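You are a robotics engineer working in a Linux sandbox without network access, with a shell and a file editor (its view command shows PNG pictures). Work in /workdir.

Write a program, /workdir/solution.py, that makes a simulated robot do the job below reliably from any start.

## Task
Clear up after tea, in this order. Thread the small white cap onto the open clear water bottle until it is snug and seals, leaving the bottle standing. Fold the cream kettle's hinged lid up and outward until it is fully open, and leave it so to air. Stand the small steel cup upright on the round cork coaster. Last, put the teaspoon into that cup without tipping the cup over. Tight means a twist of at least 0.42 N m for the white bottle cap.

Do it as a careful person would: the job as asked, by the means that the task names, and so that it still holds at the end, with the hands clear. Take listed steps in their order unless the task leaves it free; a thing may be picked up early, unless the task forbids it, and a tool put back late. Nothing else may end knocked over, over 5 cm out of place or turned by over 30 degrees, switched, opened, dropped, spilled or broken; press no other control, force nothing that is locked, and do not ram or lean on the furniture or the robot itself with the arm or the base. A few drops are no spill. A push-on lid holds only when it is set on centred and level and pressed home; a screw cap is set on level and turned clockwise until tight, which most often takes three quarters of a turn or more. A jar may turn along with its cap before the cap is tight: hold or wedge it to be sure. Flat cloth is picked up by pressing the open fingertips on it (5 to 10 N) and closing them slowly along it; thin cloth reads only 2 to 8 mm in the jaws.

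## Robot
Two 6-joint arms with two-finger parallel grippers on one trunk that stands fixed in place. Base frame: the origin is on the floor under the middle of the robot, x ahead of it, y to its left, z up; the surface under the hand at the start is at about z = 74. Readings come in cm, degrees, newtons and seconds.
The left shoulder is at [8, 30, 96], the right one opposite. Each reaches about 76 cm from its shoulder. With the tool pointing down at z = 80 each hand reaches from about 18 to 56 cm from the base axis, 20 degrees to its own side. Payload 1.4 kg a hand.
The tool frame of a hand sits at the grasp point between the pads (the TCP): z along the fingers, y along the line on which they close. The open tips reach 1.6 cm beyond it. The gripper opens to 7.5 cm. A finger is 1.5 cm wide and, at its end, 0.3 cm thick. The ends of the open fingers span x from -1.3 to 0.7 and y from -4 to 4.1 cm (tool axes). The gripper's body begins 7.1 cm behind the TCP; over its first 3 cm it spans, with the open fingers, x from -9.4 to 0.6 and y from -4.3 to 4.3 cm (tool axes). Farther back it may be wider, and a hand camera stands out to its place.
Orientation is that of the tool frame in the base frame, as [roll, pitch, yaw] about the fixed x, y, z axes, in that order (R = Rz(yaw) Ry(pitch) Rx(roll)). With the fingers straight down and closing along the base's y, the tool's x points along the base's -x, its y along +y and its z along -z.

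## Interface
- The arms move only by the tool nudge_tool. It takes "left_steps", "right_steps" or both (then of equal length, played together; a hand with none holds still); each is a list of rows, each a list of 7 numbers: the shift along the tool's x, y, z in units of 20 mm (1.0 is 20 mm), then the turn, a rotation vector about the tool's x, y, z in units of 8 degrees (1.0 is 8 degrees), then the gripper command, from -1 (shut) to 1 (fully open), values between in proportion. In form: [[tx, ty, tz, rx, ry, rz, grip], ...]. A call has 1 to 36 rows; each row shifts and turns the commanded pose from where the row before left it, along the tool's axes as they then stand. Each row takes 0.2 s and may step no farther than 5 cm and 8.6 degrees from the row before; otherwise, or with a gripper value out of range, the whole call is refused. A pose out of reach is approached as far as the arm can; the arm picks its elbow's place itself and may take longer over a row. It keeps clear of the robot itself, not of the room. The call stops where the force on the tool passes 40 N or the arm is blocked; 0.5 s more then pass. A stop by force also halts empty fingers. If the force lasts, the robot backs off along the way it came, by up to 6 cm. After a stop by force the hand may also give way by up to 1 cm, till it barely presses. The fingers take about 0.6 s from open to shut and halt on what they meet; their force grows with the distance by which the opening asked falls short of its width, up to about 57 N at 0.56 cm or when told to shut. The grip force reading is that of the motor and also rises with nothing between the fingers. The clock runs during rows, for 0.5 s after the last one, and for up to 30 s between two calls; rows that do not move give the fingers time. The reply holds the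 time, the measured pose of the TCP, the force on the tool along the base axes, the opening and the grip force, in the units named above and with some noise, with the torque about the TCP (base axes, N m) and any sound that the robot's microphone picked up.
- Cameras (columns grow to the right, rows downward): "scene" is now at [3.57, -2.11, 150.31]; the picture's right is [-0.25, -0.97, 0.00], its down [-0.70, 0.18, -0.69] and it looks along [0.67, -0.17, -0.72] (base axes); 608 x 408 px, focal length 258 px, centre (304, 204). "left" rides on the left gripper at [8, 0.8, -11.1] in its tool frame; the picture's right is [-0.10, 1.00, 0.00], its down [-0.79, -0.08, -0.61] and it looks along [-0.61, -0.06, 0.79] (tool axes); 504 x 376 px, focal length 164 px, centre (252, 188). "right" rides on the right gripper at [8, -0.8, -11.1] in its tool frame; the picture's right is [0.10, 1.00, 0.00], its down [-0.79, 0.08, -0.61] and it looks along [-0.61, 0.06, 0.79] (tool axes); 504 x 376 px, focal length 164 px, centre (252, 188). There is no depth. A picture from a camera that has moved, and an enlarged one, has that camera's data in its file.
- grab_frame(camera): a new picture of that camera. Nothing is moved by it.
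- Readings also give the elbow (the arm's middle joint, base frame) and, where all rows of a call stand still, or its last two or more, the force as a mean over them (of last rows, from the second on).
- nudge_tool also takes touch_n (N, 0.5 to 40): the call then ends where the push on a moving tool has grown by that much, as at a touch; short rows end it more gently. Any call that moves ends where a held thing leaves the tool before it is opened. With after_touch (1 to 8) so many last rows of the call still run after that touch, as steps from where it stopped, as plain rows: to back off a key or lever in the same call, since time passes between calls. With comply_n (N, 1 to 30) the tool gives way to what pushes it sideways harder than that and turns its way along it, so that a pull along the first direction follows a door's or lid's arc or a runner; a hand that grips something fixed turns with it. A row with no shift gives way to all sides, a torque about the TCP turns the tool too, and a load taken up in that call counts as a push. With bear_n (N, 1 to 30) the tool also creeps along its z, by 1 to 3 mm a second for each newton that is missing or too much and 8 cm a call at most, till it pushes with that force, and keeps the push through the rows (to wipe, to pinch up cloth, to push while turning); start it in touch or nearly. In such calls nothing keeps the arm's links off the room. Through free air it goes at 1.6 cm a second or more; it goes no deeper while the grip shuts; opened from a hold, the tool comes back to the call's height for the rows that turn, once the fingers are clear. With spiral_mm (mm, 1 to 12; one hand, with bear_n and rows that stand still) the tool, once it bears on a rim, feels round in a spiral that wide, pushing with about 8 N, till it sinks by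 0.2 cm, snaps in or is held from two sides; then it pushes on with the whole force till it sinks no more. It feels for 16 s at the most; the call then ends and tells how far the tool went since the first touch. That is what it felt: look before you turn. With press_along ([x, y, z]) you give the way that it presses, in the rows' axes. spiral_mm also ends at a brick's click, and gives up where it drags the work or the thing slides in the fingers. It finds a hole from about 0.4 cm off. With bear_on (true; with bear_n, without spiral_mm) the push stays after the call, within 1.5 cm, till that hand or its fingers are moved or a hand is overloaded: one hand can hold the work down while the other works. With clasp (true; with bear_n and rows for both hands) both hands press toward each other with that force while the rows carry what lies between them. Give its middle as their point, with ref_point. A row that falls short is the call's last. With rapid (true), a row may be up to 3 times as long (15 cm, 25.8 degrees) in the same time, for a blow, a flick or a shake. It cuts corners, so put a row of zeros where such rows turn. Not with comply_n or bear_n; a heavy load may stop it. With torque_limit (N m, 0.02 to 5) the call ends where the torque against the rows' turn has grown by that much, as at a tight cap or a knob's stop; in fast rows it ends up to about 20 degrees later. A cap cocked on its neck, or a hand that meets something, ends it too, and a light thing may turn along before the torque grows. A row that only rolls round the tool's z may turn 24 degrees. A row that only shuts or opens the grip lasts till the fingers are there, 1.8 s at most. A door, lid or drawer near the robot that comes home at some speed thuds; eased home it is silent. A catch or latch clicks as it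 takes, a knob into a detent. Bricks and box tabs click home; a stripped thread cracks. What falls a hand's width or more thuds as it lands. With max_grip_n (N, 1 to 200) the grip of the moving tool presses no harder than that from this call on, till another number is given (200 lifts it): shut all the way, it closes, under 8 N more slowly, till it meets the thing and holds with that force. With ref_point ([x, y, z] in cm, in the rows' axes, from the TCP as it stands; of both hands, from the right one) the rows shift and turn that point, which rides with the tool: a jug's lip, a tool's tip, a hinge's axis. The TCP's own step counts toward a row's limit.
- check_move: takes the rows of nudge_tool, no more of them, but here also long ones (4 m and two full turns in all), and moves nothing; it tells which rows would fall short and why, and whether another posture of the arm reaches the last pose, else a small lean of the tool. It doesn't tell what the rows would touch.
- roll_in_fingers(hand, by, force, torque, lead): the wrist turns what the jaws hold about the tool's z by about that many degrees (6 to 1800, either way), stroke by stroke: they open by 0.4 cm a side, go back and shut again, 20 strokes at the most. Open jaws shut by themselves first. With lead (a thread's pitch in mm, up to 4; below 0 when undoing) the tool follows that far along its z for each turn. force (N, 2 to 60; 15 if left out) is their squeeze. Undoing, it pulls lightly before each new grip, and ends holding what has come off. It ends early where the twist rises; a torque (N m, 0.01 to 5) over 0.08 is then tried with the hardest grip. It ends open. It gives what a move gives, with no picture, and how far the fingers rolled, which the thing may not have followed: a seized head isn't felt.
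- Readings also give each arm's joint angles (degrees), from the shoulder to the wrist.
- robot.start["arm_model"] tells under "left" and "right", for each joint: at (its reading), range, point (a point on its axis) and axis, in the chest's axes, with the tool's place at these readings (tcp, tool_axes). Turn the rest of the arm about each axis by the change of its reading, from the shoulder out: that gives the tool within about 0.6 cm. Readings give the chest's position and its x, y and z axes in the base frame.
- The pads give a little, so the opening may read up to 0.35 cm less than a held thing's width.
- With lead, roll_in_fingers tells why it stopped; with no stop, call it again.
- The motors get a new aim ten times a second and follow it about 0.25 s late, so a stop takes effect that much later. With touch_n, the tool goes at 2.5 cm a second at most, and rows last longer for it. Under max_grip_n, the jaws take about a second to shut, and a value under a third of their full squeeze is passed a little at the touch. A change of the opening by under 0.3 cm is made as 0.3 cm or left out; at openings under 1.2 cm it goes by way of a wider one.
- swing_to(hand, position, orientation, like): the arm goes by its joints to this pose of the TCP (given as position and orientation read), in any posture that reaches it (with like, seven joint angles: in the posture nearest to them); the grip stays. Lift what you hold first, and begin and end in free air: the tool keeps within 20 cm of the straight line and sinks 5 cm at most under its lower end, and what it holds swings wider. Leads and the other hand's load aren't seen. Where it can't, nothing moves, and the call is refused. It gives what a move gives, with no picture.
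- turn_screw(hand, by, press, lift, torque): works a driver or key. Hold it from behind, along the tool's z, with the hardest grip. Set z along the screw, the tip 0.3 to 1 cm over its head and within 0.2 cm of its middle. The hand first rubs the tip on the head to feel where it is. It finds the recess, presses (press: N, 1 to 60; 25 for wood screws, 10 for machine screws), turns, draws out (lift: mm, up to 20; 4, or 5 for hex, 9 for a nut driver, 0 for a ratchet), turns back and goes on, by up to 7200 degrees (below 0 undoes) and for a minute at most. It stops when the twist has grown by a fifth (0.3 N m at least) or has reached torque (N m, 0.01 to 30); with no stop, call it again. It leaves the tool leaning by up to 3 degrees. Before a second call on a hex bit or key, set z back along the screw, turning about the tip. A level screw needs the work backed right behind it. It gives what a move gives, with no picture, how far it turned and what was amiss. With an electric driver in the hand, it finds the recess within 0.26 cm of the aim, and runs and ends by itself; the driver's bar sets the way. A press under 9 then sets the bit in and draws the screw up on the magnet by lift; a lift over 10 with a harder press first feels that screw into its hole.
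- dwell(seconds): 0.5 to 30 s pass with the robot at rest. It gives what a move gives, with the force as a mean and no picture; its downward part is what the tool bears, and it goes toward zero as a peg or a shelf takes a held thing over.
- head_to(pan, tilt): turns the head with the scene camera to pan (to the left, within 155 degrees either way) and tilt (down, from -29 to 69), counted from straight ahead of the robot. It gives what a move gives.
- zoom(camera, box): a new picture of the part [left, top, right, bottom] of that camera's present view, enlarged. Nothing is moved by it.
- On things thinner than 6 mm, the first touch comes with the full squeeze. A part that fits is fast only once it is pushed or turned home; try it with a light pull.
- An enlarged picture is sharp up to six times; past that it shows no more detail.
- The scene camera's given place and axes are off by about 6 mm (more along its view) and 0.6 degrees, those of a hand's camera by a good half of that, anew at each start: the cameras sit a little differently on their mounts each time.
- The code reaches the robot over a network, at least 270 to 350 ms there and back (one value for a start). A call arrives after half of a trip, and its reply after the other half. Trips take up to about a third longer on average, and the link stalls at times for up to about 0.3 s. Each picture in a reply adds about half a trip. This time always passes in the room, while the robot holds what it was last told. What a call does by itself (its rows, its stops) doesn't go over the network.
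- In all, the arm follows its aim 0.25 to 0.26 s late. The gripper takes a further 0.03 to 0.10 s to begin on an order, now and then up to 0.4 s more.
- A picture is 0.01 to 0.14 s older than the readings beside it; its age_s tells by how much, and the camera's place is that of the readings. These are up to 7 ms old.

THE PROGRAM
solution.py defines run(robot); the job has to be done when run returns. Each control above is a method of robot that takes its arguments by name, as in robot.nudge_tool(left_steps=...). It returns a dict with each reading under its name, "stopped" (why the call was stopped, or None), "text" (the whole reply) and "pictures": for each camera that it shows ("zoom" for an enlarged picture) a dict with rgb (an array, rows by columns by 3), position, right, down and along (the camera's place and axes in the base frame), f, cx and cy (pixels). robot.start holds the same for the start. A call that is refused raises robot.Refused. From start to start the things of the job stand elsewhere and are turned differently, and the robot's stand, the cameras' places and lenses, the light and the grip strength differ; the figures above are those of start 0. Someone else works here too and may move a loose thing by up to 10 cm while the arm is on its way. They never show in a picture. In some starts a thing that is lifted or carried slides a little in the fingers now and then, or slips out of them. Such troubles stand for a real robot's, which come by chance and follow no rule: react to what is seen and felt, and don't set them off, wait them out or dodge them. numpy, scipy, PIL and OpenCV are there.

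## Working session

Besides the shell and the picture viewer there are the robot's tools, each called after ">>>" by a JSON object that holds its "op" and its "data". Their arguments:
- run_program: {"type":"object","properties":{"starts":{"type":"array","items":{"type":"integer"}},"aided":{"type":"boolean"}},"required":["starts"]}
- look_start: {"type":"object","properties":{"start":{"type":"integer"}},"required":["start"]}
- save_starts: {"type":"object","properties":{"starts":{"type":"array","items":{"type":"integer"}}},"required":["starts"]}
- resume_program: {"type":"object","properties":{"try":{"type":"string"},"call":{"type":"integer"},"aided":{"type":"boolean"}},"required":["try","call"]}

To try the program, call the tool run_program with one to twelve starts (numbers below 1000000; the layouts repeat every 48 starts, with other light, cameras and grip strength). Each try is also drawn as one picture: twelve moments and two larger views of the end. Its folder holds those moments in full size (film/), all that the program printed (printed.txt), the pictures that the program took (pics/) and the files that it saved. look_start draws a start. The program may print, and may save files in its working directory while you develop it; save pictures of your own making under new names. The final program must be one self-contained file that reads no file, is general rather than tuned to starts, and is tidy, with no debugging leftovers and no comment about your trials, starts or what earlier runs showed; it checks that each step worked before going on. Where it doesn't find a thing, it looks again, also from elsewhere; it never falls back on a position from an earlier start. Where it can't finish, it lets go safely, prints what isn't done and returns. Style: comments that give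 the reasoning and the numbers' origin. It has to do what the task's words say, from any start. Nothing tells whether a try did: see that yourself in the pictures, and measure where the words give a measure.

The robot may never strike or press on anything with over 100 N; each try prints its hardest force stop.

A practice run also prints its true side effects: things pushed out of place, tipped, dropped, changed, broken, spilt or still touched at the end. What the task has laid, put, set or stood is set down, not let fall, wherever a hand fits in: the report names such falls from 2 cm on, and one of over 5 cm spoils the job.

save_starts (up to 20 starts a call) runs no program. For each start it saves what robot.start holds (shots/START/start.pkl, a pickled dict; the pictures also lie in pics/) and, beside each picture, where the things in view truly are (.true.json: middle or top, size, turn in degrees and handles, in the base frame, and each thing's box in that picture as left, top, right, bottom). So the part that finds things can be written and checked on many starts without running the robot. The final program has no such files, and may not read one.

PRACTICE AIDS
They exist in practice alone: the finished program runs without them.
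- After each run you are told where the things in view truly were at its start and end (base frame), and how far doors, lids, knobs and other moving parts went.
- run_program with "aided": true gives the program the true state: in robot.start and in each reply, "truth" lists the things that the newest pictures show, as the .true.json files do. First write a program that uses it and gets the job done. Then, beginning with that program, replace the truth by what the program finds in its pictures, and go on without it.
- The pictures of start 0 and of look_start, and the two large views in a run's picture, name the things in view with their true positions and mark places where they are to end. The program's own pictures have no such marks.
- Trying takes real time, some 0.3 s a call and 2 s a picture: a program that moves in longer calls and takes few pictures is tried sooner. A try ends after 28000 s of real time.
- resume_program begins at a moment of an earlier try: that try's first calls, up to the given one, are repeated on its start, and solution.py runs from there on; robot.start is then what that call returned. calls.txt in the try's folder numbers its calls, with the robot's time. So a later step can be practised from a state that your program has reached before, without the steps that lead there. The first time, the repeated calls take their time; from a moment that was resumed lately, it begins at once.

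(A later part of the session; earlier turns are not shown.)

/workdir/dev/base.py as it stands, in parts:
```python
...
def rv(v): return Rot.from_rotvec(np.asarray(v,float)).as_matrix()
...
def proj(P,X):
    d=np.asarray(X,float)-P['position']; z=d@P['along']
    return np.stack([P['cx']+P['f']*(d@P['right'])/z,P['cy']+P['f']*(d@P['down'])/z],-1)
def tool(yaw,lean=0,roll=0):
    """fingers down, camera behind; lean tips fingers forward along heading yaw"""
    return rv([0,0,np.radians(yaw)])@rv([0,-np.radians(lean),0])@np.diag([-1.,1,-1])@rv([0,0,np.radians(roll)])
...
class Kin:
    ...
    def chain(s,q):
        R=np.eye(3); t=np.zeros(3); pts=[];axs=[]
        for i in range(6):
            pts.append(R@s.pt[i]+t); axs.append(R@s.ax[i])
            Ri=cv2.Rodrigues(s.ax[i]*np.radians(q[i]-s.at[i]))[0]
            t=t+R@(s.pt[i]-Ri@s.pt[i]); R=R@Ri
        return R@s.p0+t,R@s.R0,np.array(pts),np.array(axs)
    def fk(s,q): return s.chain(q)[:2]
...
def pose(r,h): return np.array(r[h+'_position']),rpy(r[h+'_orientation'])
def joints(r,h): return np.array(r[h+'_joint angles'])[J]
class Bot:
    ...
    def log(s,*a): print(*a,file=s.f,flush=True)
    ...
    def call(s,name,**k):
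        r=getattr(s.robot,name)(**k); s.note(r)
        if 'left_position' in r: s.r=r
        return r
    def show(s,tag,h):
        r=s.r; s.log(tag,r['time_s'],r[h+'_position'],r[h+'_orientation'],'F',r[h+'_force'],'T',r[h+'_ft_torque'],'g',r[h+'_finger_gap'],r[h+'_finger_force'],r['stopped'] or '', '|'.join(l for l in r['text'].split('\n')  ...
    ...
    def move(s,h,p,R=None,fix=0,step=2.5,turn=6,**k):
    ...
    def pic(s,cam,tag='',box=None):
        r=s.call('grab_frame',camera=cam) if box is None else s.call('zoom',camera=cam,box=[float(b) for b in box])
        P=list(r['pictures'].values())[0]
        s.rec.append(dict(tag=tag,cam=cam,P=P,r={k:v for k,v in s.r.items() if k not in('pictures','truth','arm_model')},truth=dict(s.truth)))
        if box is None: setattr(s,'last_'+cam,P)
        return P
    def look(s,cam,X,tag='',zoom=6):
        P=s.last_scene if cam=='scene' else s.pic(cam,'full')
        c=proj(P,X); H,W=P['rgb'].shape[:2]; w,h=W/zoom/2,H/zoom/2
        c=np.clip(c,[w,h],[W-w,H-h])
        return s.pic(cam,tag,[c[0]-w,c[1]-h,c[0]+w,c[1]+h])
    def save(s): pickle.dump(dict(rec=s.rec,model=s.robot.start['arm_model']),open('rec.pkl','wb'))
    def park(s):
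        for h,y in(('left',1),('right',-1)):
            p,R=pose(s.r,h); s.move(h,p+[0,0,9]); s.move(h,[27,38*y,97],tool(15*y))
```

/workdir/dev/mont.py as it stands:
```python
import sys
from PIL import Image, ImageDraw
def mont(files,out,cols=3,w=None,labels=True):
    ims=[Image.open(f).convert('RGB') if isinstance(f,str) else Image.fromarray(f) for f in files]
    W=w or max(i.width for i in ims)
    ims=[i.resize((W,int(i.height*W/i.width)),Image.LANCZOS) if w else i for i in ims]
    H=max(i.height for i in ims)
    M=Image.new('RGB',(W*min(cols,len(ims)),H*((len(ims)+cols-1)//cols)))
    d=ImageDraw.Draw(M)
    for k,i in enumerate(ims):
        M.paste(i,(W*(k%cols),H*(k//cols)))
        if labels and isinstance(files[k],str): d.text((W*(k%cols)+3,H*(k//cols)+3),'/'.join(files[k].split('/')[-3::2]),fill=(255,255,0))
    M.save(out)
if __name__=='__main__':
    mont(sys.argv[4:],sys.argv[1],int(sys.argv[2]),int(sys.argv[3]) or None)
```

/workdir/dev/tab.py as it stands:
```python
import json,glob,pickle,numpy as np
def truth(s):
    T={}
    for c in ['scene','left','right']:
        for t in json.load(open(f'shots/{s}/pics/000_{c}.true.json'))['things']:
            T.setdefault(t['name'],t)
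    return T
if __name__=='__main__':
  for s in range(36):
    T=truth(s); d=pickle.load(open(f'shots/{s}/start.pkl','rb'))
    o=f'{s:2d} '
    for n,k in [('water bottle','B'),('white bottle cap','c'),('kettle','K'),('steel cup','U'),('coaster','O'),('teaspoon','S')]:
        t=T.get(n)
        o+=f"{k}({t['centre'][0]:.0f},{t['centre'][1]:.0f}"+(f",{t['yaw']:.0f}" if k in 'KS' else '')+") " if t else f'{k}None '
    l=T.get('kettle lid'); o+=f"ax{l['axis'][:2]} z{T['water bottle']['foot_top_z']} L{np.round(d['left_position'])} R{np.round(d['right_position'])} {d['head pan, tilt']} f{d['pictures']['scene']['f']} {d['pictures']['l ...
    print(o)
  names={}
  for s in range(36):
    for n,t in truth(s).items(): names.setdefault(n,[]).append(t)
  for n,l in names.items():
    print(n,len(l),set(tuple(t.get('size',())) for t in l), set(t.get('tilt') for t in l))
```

View /workdir/dev/v.png

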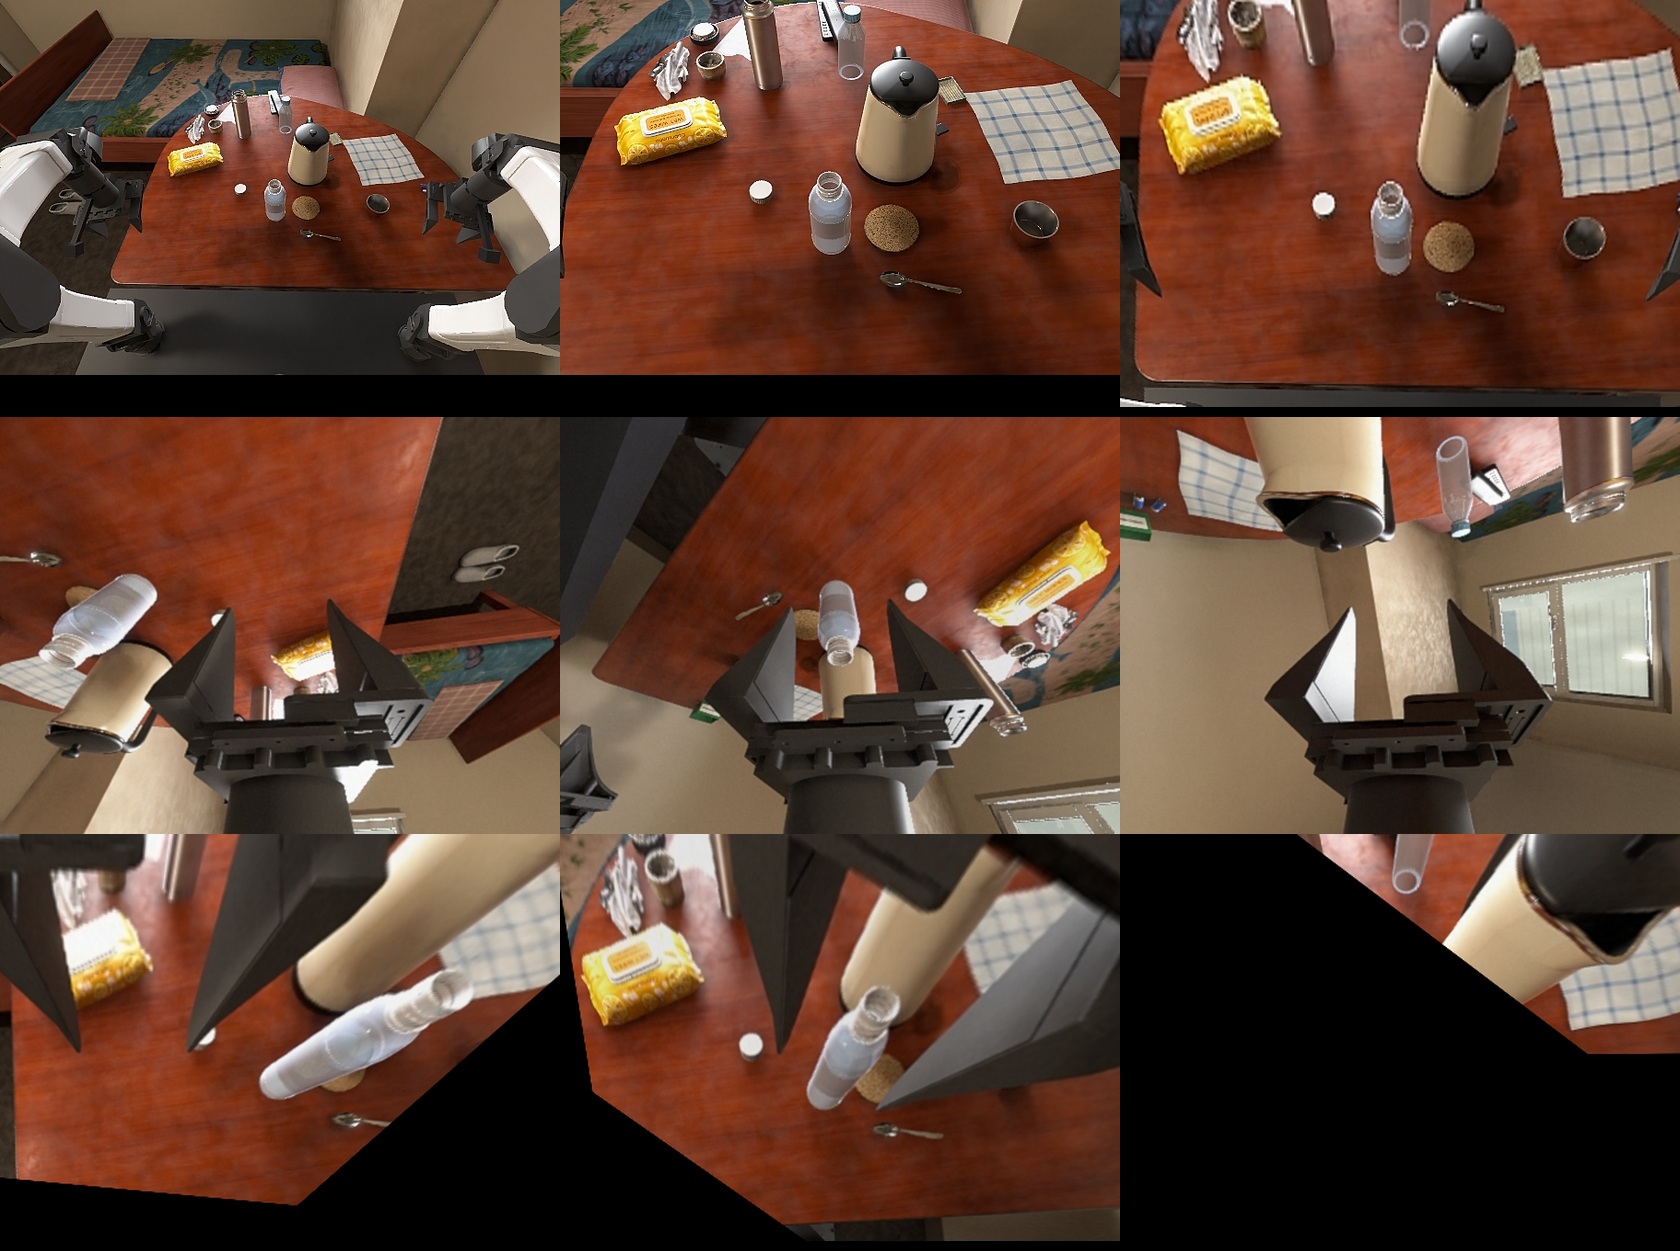

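```bash
cd /workdir; cat > dev/reg.py <<'E'
import sys; sys.path.insert(0,'dev')
from base import *; from mont import mont
S=4; X1,Y1,NX,NY=95,62,80*4,124*4
GX,GY=np.meshgrid(X1-np.arange(NX)/S,Y1-np.arange(NY)/S,indexing='ij')
GW=np.stack([GX,GY,np.full_like(GX,74)],-1)
def woodmask(rgb):
    f=cv2.GaussianBlur(rgb.astype(np.float32),(0,0),0.8); r,g,b=f[...,0],f[...,1],f[...,2]
    return (r>1.45*g+4)&(r>1.5*b+4)&(r>35)
def rect(P,img):
    uv=proj(P,GW).astype(np.float32); uv[(GW-P['position'])@P['along']<1]=-9
    return cv2.remap(img,uv[...,0]-.5,uv[...,1]-.5,cv2.INTER_LINEAR)
def grain(P):
    m=cv2.erode(woodmask(P['rgb']).astype(np.uint8),np.ones((3,3))).astype(np.float32)
    f=P['rgb'].astype(np.float32); L=np.log(f[...,0]+f[...,1]+10)
    M=(rect(P,m)>0.99).astype(np.float32); L=rect(P,L)
    bl=lambda s: cv2.GaussianBlur(L*M,(0,0),s)/(cv2.GaussianBlur(M,(0,0),s)+1e-4)
    G=(bl(0.8)-bl(3.5))*M
    sd=np.sqrt(cv2.GaussianBlur(G*G,(0,0),6)/(cv2.GaussianBlur(M,(0,0),6)+1e-4))+2e-3
    return np.clip(G/sd,-2.5,2.5),M
def moved(P,x):
    R=rv(x[3:]); Q=dict(P); Q['position']=P['position']+x[:3]
    for k in('right','down','along'): Q[k]=R@P[k]
    return Q
def matches(G0,M0,P,half,search,stride):
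    G,M=grain(P); out=[]
    for i in range(half+search,NX-half-search,stride):
        for j in range(half+search,NY-half-search,stride):
            sl=np.s_[i-half:i+half+1,j-half:j+half+1]
            if M[sl].mean()<0.8 or M0[sl].mean()<0.6: continue
            c=cv2.matchTemplate(G0[i-half-search:i+half+search+1,j-half-search:j+half+search+1],G[sl],cv2.TM_CCORR_NORMED)
            a,b=np.unravel_index(c.argmax(),c.shape)
            if min(a,b)==0 or max(a,b)==2*search or c[a,b]<0.3: continue
            sub=lambda l,m,r:0.5*(l-r)/(l-2*m+r)
            da=a-search+sub(*c[a-1:a+2,b]); db=b-search+sub(*c[a,b-1:b+2])
            out.append([*proj(P,GW[i,j]),GX[i,j]-da/S,GY[i,j]-db/S,c[a,b]])
    return np.array(out).reshape(-1,5)
def ray(P,uv):
    uv=np.asarray(uv,float)
    return P['along']+((uv[...,:1]-P['cx'])*P['right']+(uv[...,1:2]-P['cy'])*P['down'])/P['f']
def hit(P,uv,z):
    d=ray(P,uv); return P['position']+d*(z-P['position'][2])/d[...,2:]
def register(G0,M0,P,v=False):
    x=np.zeros(6)
    for half,search,stride,sc in((14,22,12,.5),(14,8,12,.2),(12,3,10,.1),(12,3,10,.1)):
        m=matches(G0,M0,moved(P,x),half,search,stride)
        if len(m)<10: return None
        for s_ in ((2,1,sc) if search>10 else (sc,)):
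            f=lambda x:np.r_[(hit(moved(P,x),m[:,:2],74)[:,:2]-m[:,2:4]).ravel(),x[:3]/2*s_,x[3:]/.1*s_]
            x=least_squares(f,x,loss='cauchy',f_scale=s_,x_scale=[1,1,1,.05,.05,.05]).x
        e=np.linalg.norm(f(x)[:-6].reshape(-1,2),axis=1)
        if v: print(len(m),np.median(m[:,4]).round(2),np.median(e).round(3),(e<.2).mean().round(2),x.round(3))
    return x,m,e
def buildmap(Ps):
    Gs=[grain(P) for P in Ps]; W=sum(M*P['f']**2 for (G,M),P in zip(Gs,Ps))
    return (sum(G*M*P['f']**2 for (G,M),P in zip(Gs,Ps))/(W+1)).astype(np.float32),(W>0).astype(np.float32)
if __name__=='__main__':
    run=sys.argv[1]
    D=pickle.load(open(f'runs/{run}/rec.pkl','rb'))['rec']
    G0,M0=buildmap([d['P'] for d in D if d['tag'] in('map','mapz','tile')])
    cal=[d for d in D if d['tag']=='cal']
    mont([np.uint8(128+50*g) for g in (G0,grain(cal[1]['P'])[0],grain(cal[4]['P'])[0],grain(cal[10]['P'])[0])],'dev/v.png',2)
    res=[]
    for d in cal:
        t=time.time(); o=register(G0,M0,d['P']); h=d['cam']; p,R=pose(d['r'],h)
        if o is None: print(h[0],p,'none'); res.append(None); continue
        x,m,e=o; dp=x[:3]+(rv(x[3:])-np.eye(3))@(p-d['P']['position']); res.append(o)
        print(h[0],np.round(joints(d['r'],h)).astype(int),len(m),np.median(m[:,4]).round(2),np.median(e).round(2),'tcp',dp.round(2),'rot',np.degrees(x[3:]).round(1))
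    pickle.dump(res,open(f'runs/{run}/reg.pkl','wb'))
E
time python3 dev/reg.py 007_start0
```

```text
l [-20  -1 107  73  90  -5] 272 0.91 0.04 tcp [-0.1  -0.5  -0.75] rot [ 2.4 -1.5 -4.5]
l [ 0 25 77 78 90  0] 282 0.9 0.04 tcp [-0.25 -1.05 -0.84] rot [ 1.8 -2.3 -4.2]
l [  6  21  82  77  90 -54] 247 0.91 0.04 tcp [-0.19 -1.32 -0.72] rot [ 1.4 -2.5 -4.2]
l [-6 21 82 78 90 53] 275 0.92 0.04 tcp [-0.49 -0.94 -0.85] rot [ 1.9 -1.9 -4.6]
l [34 28 69 82 91  5] 376 0.87 0.05 tcp [-0.35 -1.43 -0.74] rot [ 0.2 -2.8 -4.1]
l [26 38 49 73 90  1] 263 0.84 0.07 tcp [-0.62 -1.75 -0.53] rot [ 1.3 -3.  -3.6]
l [17 37 54 54 91  1] 118 0.87 0.07 tcp [-0.76 -1.78 -0.39] rot [ 2.2 -2.8 -2.9]
l [ 60.19   0.57 104.67] none
l [ 10  -1 104  47  95   8] 214 0.89 0.05 tcp [-0.27 -1.35 -0.11] rot [ 2.5 -2.4 -3.1]
l [  0   6 100  74  90   0] 342 0.85 0.05 tcp [-0.06 -0.92 -0.77] rot [ 1.7 -2.4 -4.5]
l [  0  15 120  45  90   0] 203 0.83 0.05 tcp [-0.16 -0.88 -0.56] rot [ 1.8 -2.4 -4.4]
l [  0  24 125  30  90   0] 125 0.77 0.05 tcp [-0.15 -0.87 -0.43] rot [ 1.8 -2.4 -4.2]
l [  0  16 121  44  90   0] 189 0.82 0.05 tcp [-0.15 -0.84 -0.59] rot [ 1.7 -2.5 -4.4]
l [  9   9 128  43  90 -71] 235 0.87 0.05 tcp [-0.06 -1.32 -0.3 ] rot [ 1.4 -2.6 -4.3]
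l [ -9   9 129  42  90  70] 135 0.81 0.05 tcp [-0.5  -0.74 -0.53] rot [ 2.1 -2.  -4.5]
l [  0  14 121  44  90   1] 197 0.83 0.05 tcp [-0.15 -0.8  -0.57] rot [ 1.8 -2.4 -4.2]
l [  0  -2 138  15  90   0] 188 0.82 0.04 tcp [-0.15 -0.94  0.07] rot [ 2.9 -2.2 -2.8]
l [ 0 34 92 68 90  0] 203 0.85 0.05 tcp [-0.25 -0.94 -0.98] rot [ 1.  -2.7 -4.6]
l [-19   0 107  73  90  -5] 270 0.89 0.04 tcp [-0.04 -0.5  -0.76] rot [ 2.3 -1.6 -4.6]
r [-20  -1 107  73  90  -5] 287 0.85 0.06 tcp [-1.35 -0.31 -0.25] rot [-0.9 -2.5 -3.2]
r [ 0 24 77 78 90  0] 278 0.85 0.06 tcp [-1.31 -0.26 -0.27] rot [-0.4 -2.6 -3.2]
r [-6 22 82 77 90 54] 213 0.9 0.04 tcp [-1.12 -0.42 -0.28] rot [-0.9 -2.6 -3. ]
r [  6  20  82  77  90 -53] 268 0.84 0.08 tcp [-1.75 -0.18 -0.26] rot [-0.2 -2.6 -3.3]
r [34 27 70 82 90  4] 371 0.83 0.07 tcp [-1.19  0.29 -0.36] rot [ 0.5 -2.5 -3.3]
r [26 38 48 74 91  1] 288 0.83 0.07 tcp [-1.51  0.09 -0.02] rot [ 0.9 -2.1 -3.1]
r [17 37 54 55 91  1] 150 0.83 0.06 tcp [-1.67 -0.07  0.3 ] rot [ 1.1 -1.7 -3. ]
r [29 42 47 35 89  0] 48 0.71 0.23 tcp [-1.6  -0.84  0.18] rot [ 2.2 -0.9 -2.3]
r [ 10  -1 104  47  95   8] 156 0.82 0.07 tcp [-1.49 -0.04  0.33] rot [ 1.1 -2.5 -2.9]
r [  0   6 100  74  90   0] 354 0.85 0.06 tcp [-1.21 -0.01 -0.24] rot [-0.5 -2.7 -3. ]
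r [  0  15 120  45  90   0] 221 0.82 0.06 tcp [-1.34 -0.02 -0.03] rot [-0.5 -2.8 -3. ]
r [  0  24 126  30  90   0] 109 0.77 0.07 tcp [-1.29 -0.03  0.14] rot [-0.6 -2.2 -3.2]
r [  0  17 121  44  90   0] 221 0.81 0.05 tcp [-1.31 -0.03 -0.05] rot [-0.5 -2.8 -3.1]
r [ -9   9 128  43  90  71] 143 0.88 0.04 tcp [-1.13 -0.49  0.07] rot [-0.9 -2.8 -3. ]
r [  9   9 129  42  90 -70] 107 0.82 0.05 tcp [-1.76 -0.17  0.11] rot [-0.  -2.6 -3.3]
r [  0  15 121  44  90  -1] 225 0.82 0.06 tcp [-1.35  0.07 -0.02] rot [-0.4 -2.8 -2.9]
r [  0  -3 139  15  90   0] 127 0.82 0.09 tcp [-1.54  0.07  0.52] rot [ 0.5 -2.4 -3. ]
r [ 0 34 92 68 90  0] 249 0.87 0.06 tcp [-1.3  -0.11 -0.39] rot [-1.  -3.2 -2.9]
r [-20   0 107  73  90  -4] 283 0.85 0.06 tcp [-1.31 -0.27 -0.29] rot [-1.  -2.4 -3. ]
real	0m12.939s
user	0m12.353s
sys	0m0.923s
```

View /workdir/dev/v.png

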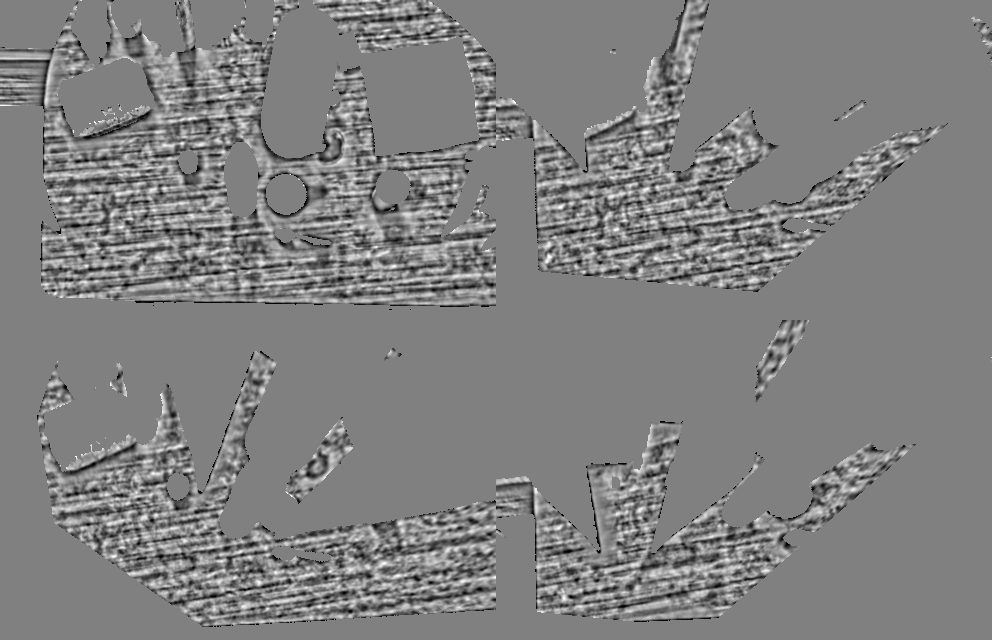

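```bash
cd /workdir; python3 dev/reg.py 007_start2 >/dev/null; cat > dev/ba.py <<'E'
import sys; sys.path.insert(0,'dev')
from reg import *
np.set_printoptions(suppress=True,linewidth=170,precision=2)
def grav(K,q):
    p,R,pts,axs=K.chain(q)
    coms=[(pts[1]+pts[2])/2,(pts[2]+pts[3])/2,(pts[3]+pts[4])/2,p+R@[-3,0,-10]]; ms=[1.4,1.0,0.5,0.9]; first=[1,2,3,5]
    tau=np.zeros(6)
    for c,m,f in zip(coms,ms,first):
        for j in range(f+1): tau[j]+=axs[j]@np.cross((c-pts[j])/100,[0,0,-9.81*m])
    return tau
for run in sys.argv[1:]:
  A=pickle.load(open(f'runs/{run}/rec.pkl','rb')); D=A['rec']; res=pickle.load(open(f'runs/{run}/reg.pkl','rb'))
  K={h:Kin(A['model'][h]) for h in('left','right')}; SP=D[0]['P']
  obs=[]
  for d,o in zip([d for d in D if d['tag']=='cal'],res):
    if o is None or len(o[1])<90: continue
    x,m,e=o; m=m[e<0.15]; m=m[np.linspace(0,len(m)-1,40).astype(int)]
    h=d['cam']; q=joints(d['r'],h); p,R=pose(d['r'],h)
    obs.append(dict(h=h,q=q,p=p,R=R,P=d['P'],uv=m[:,:2],s=proj(SP,np.c_[m[:,2:4],np.full(len(m),74)]),tau=grav(K[h],q),fk=K[h].fk(q),x=x))
  def cam(o,y,mode):
    h=o['h']; y=y[6:30] if h=='left' else y[30:54]
    p1,R1=K[h].fk(o['q']+y[:6]+y[12:18]*o['tau']); p0,R0=o['fk']
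    dR=R1@R0.T; P=o['P']; Rt=dR@o['R']; pt=o['p']+p1-p0+y[18:21]
    Q=dict(P); Q['position']=pt+dR@(P['position']-o['p'])+Rt@y[6:9]; M=rv(Rt@np.radians(y[9:12]))@dR
    for k in('right','down','along'): Q[k]=M@P[k]
    return Q
  for mode in(0,1,2):
    sig=np.r_[[.6]*3,[.6]*3,np.tile(np.r_[[4]*6,[.3]*3,[.4]*3,[1 if mode else 1e-3]*6,[1 if mode==2 else 1e-3]*3,[1e-3]*3],2)]
    def f(y):
        Sc=moved(SP,np.r_[y[:3],np.radians(y[3:6])])
        return np.r_[np.concatenate([(hit(cam(o,y,mode),o['uv'],74)-hit(Sc,o['s'],74))[:,:2].ravel() for o in obs])/0.3,y/sig]
    y=least_squares(f,np.zeros(54),x_scale=sig,max_nfev=12).x
    r=f(y)[:-54].reshape(len(obs),-1)*0.3
    print(run,'mode',mode,'rms',r.std().round(3),'scene',y[:6])
    for k in(6,30): print('   off',y[k:k+6],'cam',y[k+6:k+12],'sag',y[k+12:k+18],'base',y[k+18:k+21])
    if mode==1:
      print('   per view',r.std(1))
      Sc=moved(SP,np.r_[y[:3],np.radians(y[3:6])])
      for d in D:
        if d['tag'] in ('coaster','white bottle cap'):
            t=d['truth'][d['tag']]; X=np.r_[t['centre'][:2],t['foot_top_z'][1]]; P=d['P']
            f_=P['rgb'].astype(float); m=(f_[...,1]>0.58*f_[...,0])&(f_[...,0]>(60 if d['tag']=='coaster' else 190))
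            n,lab,st,ce=cv2.connectedComponentsWithStats(cv2.morphologyEx(m.astype(np.uint8),cv2.MORPH_CLOSE,np.ones((5,5))))
            k=min((i for i in range(1,n) if st[i,4]>1500),key=lambda i:np.linalg.norm(ce[i]-[304,204]))
            ys,xs=np.nonzero(lab==k); uv=np.c_[xs,ys]+.5
            print('   ',d['tag'],X,'raw',hit(P,uv,X[2]).mean(0),'cal',hit(moved(P,np.r_[y[:3],np.radians(y[3:6])]),uv,X[2]).mean(0))
E
time python3 dev/ba.py 007_start0 007_start2
```

```text
007_start0 mode 0 rms 0.143 scene [ 1.22 -0.03  1.58  0.22  0.01  0.81]
   off [ 0.9   0.49 -0.4  -2.43  1.97 -2.78] cam [ 0.11  0.14 -0.14  0.2  -0.1  -0.06] sag [ 0. -0.  0.  0.  0.  0.] base [ 0.  0. -0.]
   off [-0.13  0.38 -0.14 -2.51  0.75  2.15] cam [ 0.4   0.09 -0.64 -0.31 -0.44  0.03] sag [-0.  0. -0. -0. -0. -0.] base [-0. -0.  0.]
007_start0 mode 1 rms 0.128 scene [ 1.03 -0.09  1.23  0.29 -0.01  0.31]
   off [ 1.45  0.44 -0.6  -2.29  1.92 -2.71] cam [ 0.08  0.07 -0.01  0.12 -0.12 -0.02] sag [-0.    0.    0.03  0.13 -0.15  0.03] base [-0. -0.  0.]
   off [-0.5  -2.69  2.27 -2.8   0.54  2.29] cam [ 0.09  0.16 -0.24 -0.11 -0.16  0.  ] sag [-0.    0.13 -0.06  0.37 -0.17 -0.04] base [-0.  0.  0.]
   per view [0.08 0.07 0.12 0.11 0.15 0.1  0.09 0.12 0.08 0.06 0.06 0.06 0.09 0.06 0.08 0.08 0.1  0.07 0.22 0.12 0.05 0.14 0.31 0.2  0.11 0.13 0.07 0.05 0.06 0.06 0.06 0.08 0.09
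 0.1  0.19 0.15]
    white bottle cap [54.9 16.  75.7] raw [53.79 14.82 75.7 ] cal [55.67 15.65 75.7 ]
    coaster [47.6 -8.7 74.6] raw [46.08 -9.37 74.6 ] cal [47.87 -8.99 74.6 ]
007_start0 mode 2 rms 0.127 scene [ 0.46 -0.05  1.09  0.31  0.01  0.1 ]
   off [ 1.69  0.24 -0.51 -2.39  1.98 -2.7 ] cam [ 0.08  0.09  0.28  0.16 -0.09 -0.03] sag [0.   0.02 0.05 0.34 0.17 0.03] base [-0.52 -0.03  0.27]
   off [-0.73 -2.83  2.29 -2.81  0.56  2.28] cam [ 0.06  0.15 -0.11 -0.13 -0.15  0.01] sag [-0.    0.14 -0.04  0.45 -0.13 -0.04] base [-0.75  0.16  0.08]
007_start2 mode 0 rms 0.174 scene [0.88 0.13 1.71 0.12 0.59 0.56]
   off [-1.03  0.91 -0.58 -1.32 -1.8  -2.17] cam [ 0.28 -0.28 -0.38  0.11 -0.63  0.08] sag [-0.  0.  0.  0.  0. -0.] base [ 0.  0. -0.]
   off [ 0.28  1.11 -1.03 -1.89 -0.82 -0.23] cam [ 0.3   0.   -0.34 -0.96 -0.64 -0.15] sag [ 0.  0.  0.  0. -0. -0.] base [-0. -0. -0.]
007_start2 mode 1 rms 0.138 scene [0.64 0.29 0.78 0.03 0.71 0.68]
   off [-0.81 -2.83  1.84 -1.76 -1.93 -1.87] cam [-0.06 -0.32  0.23  0.08 -0.49  0.11] sag [-0.    0.18  0.1   0.34 -0.06 -0.05] base [ 0.  0. -0.]
   off [ 0.67 -2.42  1.18 -2.27 -1.22  0.  ] cam [-0.08  0.23  0.23 -0.52 -0.37 -0.18] sag [-0.    0.16  0.08  0.44 -0.31 -0.04] base [-0. -0. -0.]
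   per view [0.13 0.09 0.11 0.09 0.23 0.18 0.17 0.09 0.08 0.07 0.1  0.05 0.14 0.08 0.09 0.11 0.18 0.13 0.11 0.16 0.08 0.1  0.14 0.14 0.13 0.1  0.11 0.09 0.08 0.11 0.06 0.08 0.14
 0.13 0.16 0.09]
    white bottle cap [55.4 16.  75.7] raw [55.02 15.38 75.7 ] cal [54.66 16.36 75.7 ]
    coaster [ 46.6 -14.1  74.6] raw [ 46.09 -14.27  74.6 ] cal [ 46.1  -13.47  74.6 ]
007_start2 mode 2 rms 0.135 scene [0.24 0.15 1.21 0.   0.72 0.14]
   off [-0.27 -2.42  1.81 -1.7  -2.04 -1.86] cam [-0.02 -0.36 -0.03  0.   -0.51  0.13] sag [-0.    0.15  0.05  0.15 -0.33 -0.05] base [-0.03  0.03 -0.15]
   off [ 0.12 -1.85  1.07 -2.31 -1.31 -0.02] cam [-0.02  0.28  0.15 -0.44 -0.35 -0.19] sag [-0.    0.13  0.03  0.41 -0.3  -0.04] base [-0.64 -0.45  0.12]
real	0m13.340s
user	0m16.869s
sys	0m0.100s
```

```bash
cd /workdir
cat > dev/e3.py <<'E'
def run(robot):
    b=Bot(robot); b.park()
    b.call('head_to',pan=0,tilt=55); P=b.pic('scene','map')
    b.pic('scene','mapz',[152,102,456,306])
    b.pic('left','tips',[168,110,336,235]); b.pic('right','tips',[168,110,336,235])
    # side views of the left hand
    for p,R in (([40,-8,106],tool(-60,75,-90)),([40,-8,106],tool(-60,75,0)),([40,-8,106],tool(-60,75,90))):
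        b.move('left',[32,15,101],tool(-40,40)); b.move('left',p,R,fix=1); b.show('side','left')
        p,R=pose(b.r,'left'); b.look('scene',p-9*R[:,2],'grip',2.2)
    b.move('left',[32,15,101],tool(-40,40)); b.move('left',[27,38,97],tool(15))
    B=np.array(b.truth['water bottle']['centre'])
    b.move('right',[30,-22,97],tool(30,30)); b.move('right',[B[0]-7,B[1]-8,88],tool(50,70)); b.pic('right','bottle'); b.look('right',B,'bottlez',1.5)
    b.move('right',[40,-18,102],tool(30,60)); b.move('right',[58,-22,101],tool(50,80)); b.pic('right','kettle'); b.look('right',b.truth['kettle lid']['handles'][0],'kettlez',2.5)
    b.move('right',[40,-30,100],tool(0,30)); U=np.array(b.truth['steel cup']['centre']);  b.move('right',[U[0]-5,U[1],85],tool(0,60)); b.look('right',U,'cupz',2.5)
    b.save()
E
cat dev/base.py dev/e3.py > solution.py
```

```text
(no output)
```

>>> {"op": "run_program", "data": {"starts": [5], "aided": true}}

```text
start 5: the program ran to its end; ended at 65 s after 37 calls; force stops 0; side effects: none; picture: runs/008_start5/film.png
truly, at the start (base frame, cm): water bottle middle [38.9, 8.8, 82.9], turned 59.0 degrees; kettle lid middle [61.6, -4.9, 93.9], turned to -0.0 degrees (shut 0.0, open 82.0); steel cup middle [44.8, -27.7, 76.6], turned 5.0 degrees; coaster middle [45.0, -6.5, 74.3], turned 6.0 degrees; teaspoon middle [28.0, -7.2, 74.7], turned 84.0 degrees; white bottle cap middle [51.3, 21.0, 74.8], turned -180.0 degrees; battery middle [55.5, -51.0, 74.5], turned 90.0 degrees; battery middle [58.0, -51.0, 74.5], turned -100.0 degrees; wipe pack lid middle [69.5, 41.5, 79.0], turned to -0.0 degrees (shut 0.0, open 150.0); kettle switch middle [66.8, -14.7, 76.2], turned to -0.0 degrees (shut 0.0, open 14.0); wet wipe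 pack middle [69.5, 41.5, 76.6], turned 112.0 degrees; kettle middle [64.4, -5.0, 83.8], turned 0.0 degrees; used battery box middle [53.0, -60.5, 76.2], turned -180.0 degrees; drying cloth middle [72.9, -37.2, 74.1], its own corners [[83.5, -21.3, 74.2], [57.9, -26.3, 74.5], [62.7, -52.2, 74.1], [88.2, -47.1, 74.3]], 100% lying open
truly, at the end (base frame, cm): water bottle middle [38.9, 8.8, 82.9], turned 59.0 degrees; kettle lid middle [61.6, -4.9, 93.9], turned to -0.0 degrees (shut 0.0, open 82.0); steel cup middle [44.8, -27.7, 76.6], turned 5.0 degrees; coaster middle [45.0, -6.5, 74.3], turned 6.0 degrees; teaspoon middle [28.0, -7.2, 74.7], turned 84.0 degrees; battery middle [55.5, -51.0, 74.5], turned 90.0 degrees; battery middle [58.0, -51.0, 74.5], turned -100.0 degrees; kettle switch middle [66.8, -14.7, 76.2], turned to -0.0 degrees (shut 0.0, open 14.0); kettle middle [64.4, -5.0, 83.8], turned 0.0 degrees; drying cloth middle [72.9, -37.2, 74.1], its own corners [[83.5, -21.3, 74.2], [57.9, -26.3, 74.5], [62.7, -52.2, 74.1], [88.2, -47.1, 74.3]], 100% lying open; used battery box middle [53.0, -60.5, 76.2], turned -180.0 degrees; white bottle cap middle [51.3, 21.0, 74.8], turned -180.0 degrees
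truly, parts that move: kettle lid turns from 0 (shut) to 82 (open) degrees: -0 at the start, -0 to -0 on the way, -0 at the end; wipe pack lid turns from 0 (shut) to 150 (open) degrees: -0 at the start, -0 to -0 on the way, -0 at the end; kettle switch turns from 0 (shut) to 14 (open) degrees: -0 at the start, -0 to -0 on the way, -0 at the end
```

```bash
cd /workdir; python3 - <<'E'
import sys; sys.path.insert(0,'dev')
from base import *; from mont import mont
D=pickle.load(open('runs/008_start5/rec.pkl','rb'))['rec']
ims=[]
for k,d in enumerate([d for d in D if d['tag']=='grip']):
    P=d['P']; p,R=pose(d['r'],'left'); im=np.uint8(255*(P['rgb']/255.)**0.55).copy()
    for a in range(-10,11,5):
        for z in range(-25,1,5):
            X=p+R@([a,0,z] if k!=1 else [0,a,z]); u=proj(P,X).astype(int)
            cv2.circle(im,tuple(u),2,(0,255,0) if a>=0 else (0,200,255),-1)
    ims.append(im)
ims+=[d['P']['rgb'] for d in D if d['tag'] in('tips','bottlez','kettlez','cupz','kettle')]
mont(ims,'dev/v.png',3,600)
E
```

```text
(no output)
```

View /workdir/dev/v.png

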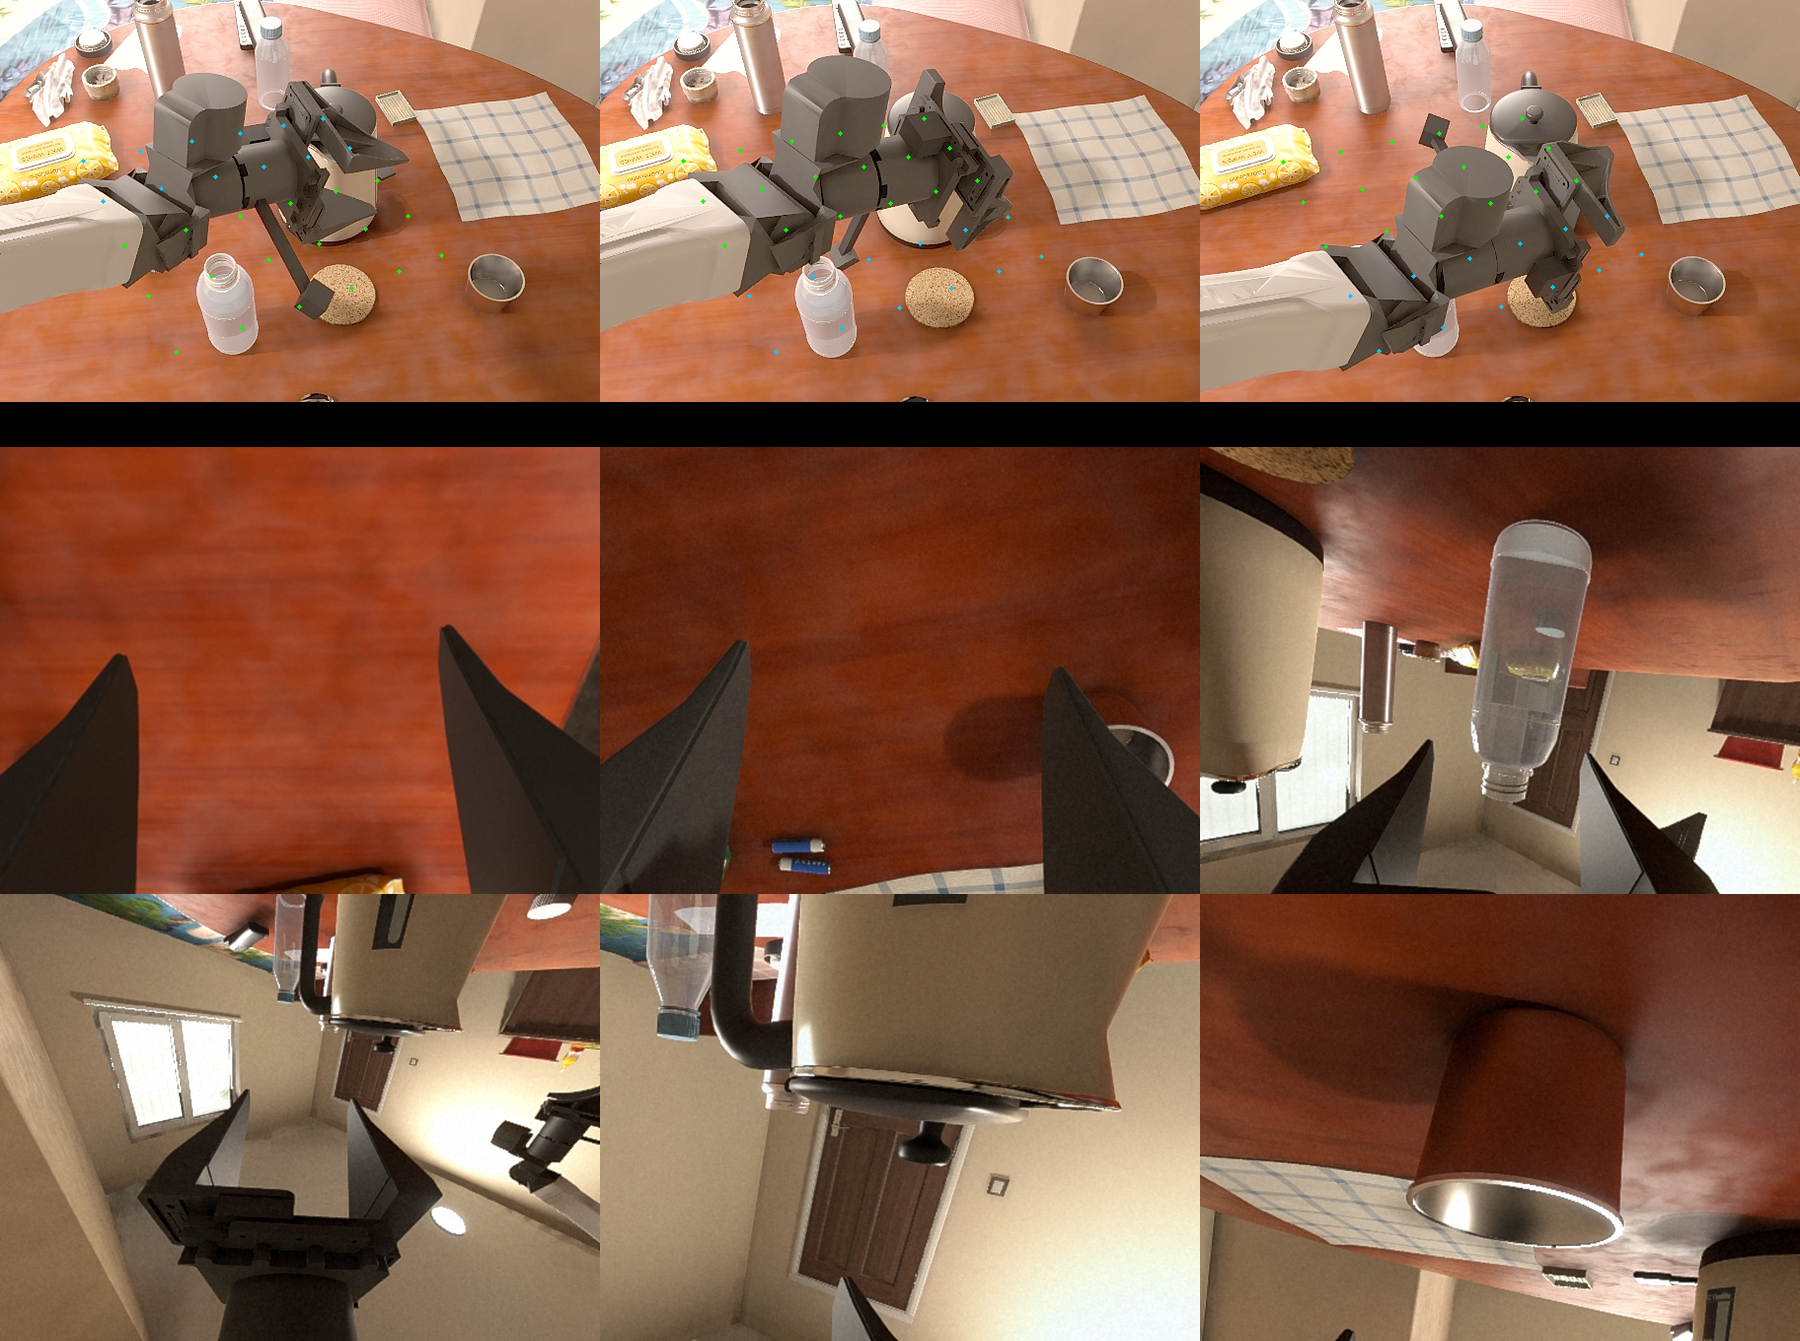

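```bash
cd /workdir; cat > dev/col.py <<'E'
import sys; sys.path.insert(0,'dev')
from base import *; from tab import truth
np.set_printoptions(suppress=True,linewidth=170,precision=2)
S={}
for s in range(36):
    T=truth(s); d=pickle.load(open(f'shots/{s}/start.pkl','rb')); P=d['pictures']['scene']
    f=P['rgb'].astype(float)+6; F=np.dstack([np.log(f[...,0]/f[...,1]),np.log(f[...,1]/f[...,2]),np.log(f[...,1])])
    def samp(X,r):
        X=np.array(X)+np.random.uniform(-1,1,(200,3))*r; u=proj(P,X).astype(int); return np.median(F[u[:,1].clip(0,407),u[:,0].clip(0,607)],0)
    w=samp([42,-5,74],[14,20,0]); S.setdefault('wood',[]).append(w)
    k=T['kettle lid']['handles'][0]
    for n,X,r in(('cap',T['white bottle cap']['centre'][:2]+[75.7],[1,1,0]),('coaster',T['coaster']['centre'],[3,3,0]),('cup',T['steel cup']['centre'][:2]+[79.2],[2,2,0]),('bottle',T['water bottle']['centre'][:2]+[81],[1.5,1.5,5]),('cream',k[:2]+[79],[2,4,3]),('lid',k[:2]+[94.5],[4,4,0])):
        v=samp(X,r); S.setdefault(n,[]).append(np.r_[v,v-w])
for n,v in S.items(): print(n,*np.percentile(v,[0,12,50,88,100],axis=0).T,sep=' ')
E
python3 dev/col.py
```

```text
wood [0.75 0.81 0.85 0.91 0.96] [0.48 0.51 0.59 0.67 0.69] [3.4  3.64 3.77 4.01 4.14]
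cap [-0.01  0.    0.03  0.11  0.71] [-0.    0.    0.04  0.09  0.32] [4.33 5.02 5.47 5.56 5.56] [-0.91 -0.87 -0.81 -0.75 -0.11] [-0.64 -0.6  -0.55 -0.49 -0.23] [0.43 1.29 1.67 1.78 1.99]
coaster [0.22 0.3  0.37 0.42 0.46] [0.34 0.44 0.5  0.57 0.66] [3.89 4.17 4.61 4.94 5.26] [-0.57 -0.55 -0.5  -0.45 -0.39] [-0.22 -0.16 -0.09 -0.02  0.07] [0.25 0.48 0.79 1.11 1.23]
cup [0.08 0.12 0.17 0.22 0.27] [0.08 0.11 0.15 0.22 0.26] [3.5  3.74 3.9  4.09 4.22] [-0.79 -0.73 -0.69 -0.64 -0.62] [-0.54 -0.49 -0.44 -0.36 -0.3 ] [-0.27 -0.14  0.12  0.34  0.46]
bottle [-0.05  0.03  0.08  0.16  0.22] [-0.04 -0.01  0.02  0.07  0.12] [4.45 4.62 4.85 5.03 5.21] [-0.84 -0.81 -0.78 -0.69 -0.67] [-0.66 -0.62 -0.56 -0.52 -0.48] [0.81 0.94 1.08 1.19 1.34]
cream [0.16 0.18 0.24 0.29 0.31] [0.22 0.27 0.29 0.33 0.37] [4.36 4.47 4.69 4.9  5.07] [-0.73 -0.66 -0.62 -0.57 -0.53] [-0.43 -0.36 -0.3  -0.23 -0.18] [0.58 0.67 0.87 1.14 1.4 ]
lid [0.   0.02 0.08 0.14 0.19] [-0.05 -0.    0.06  0.11  0.14] [3.53 3.87 4.15 4.56 4.84] [-0.87 -0.83 -0.77 -0.73 -0.69] [-0.7  -0.59 -0.52 -0.47 -0.43] [-0.19  0.13  0.39  0.81  1.04]
```

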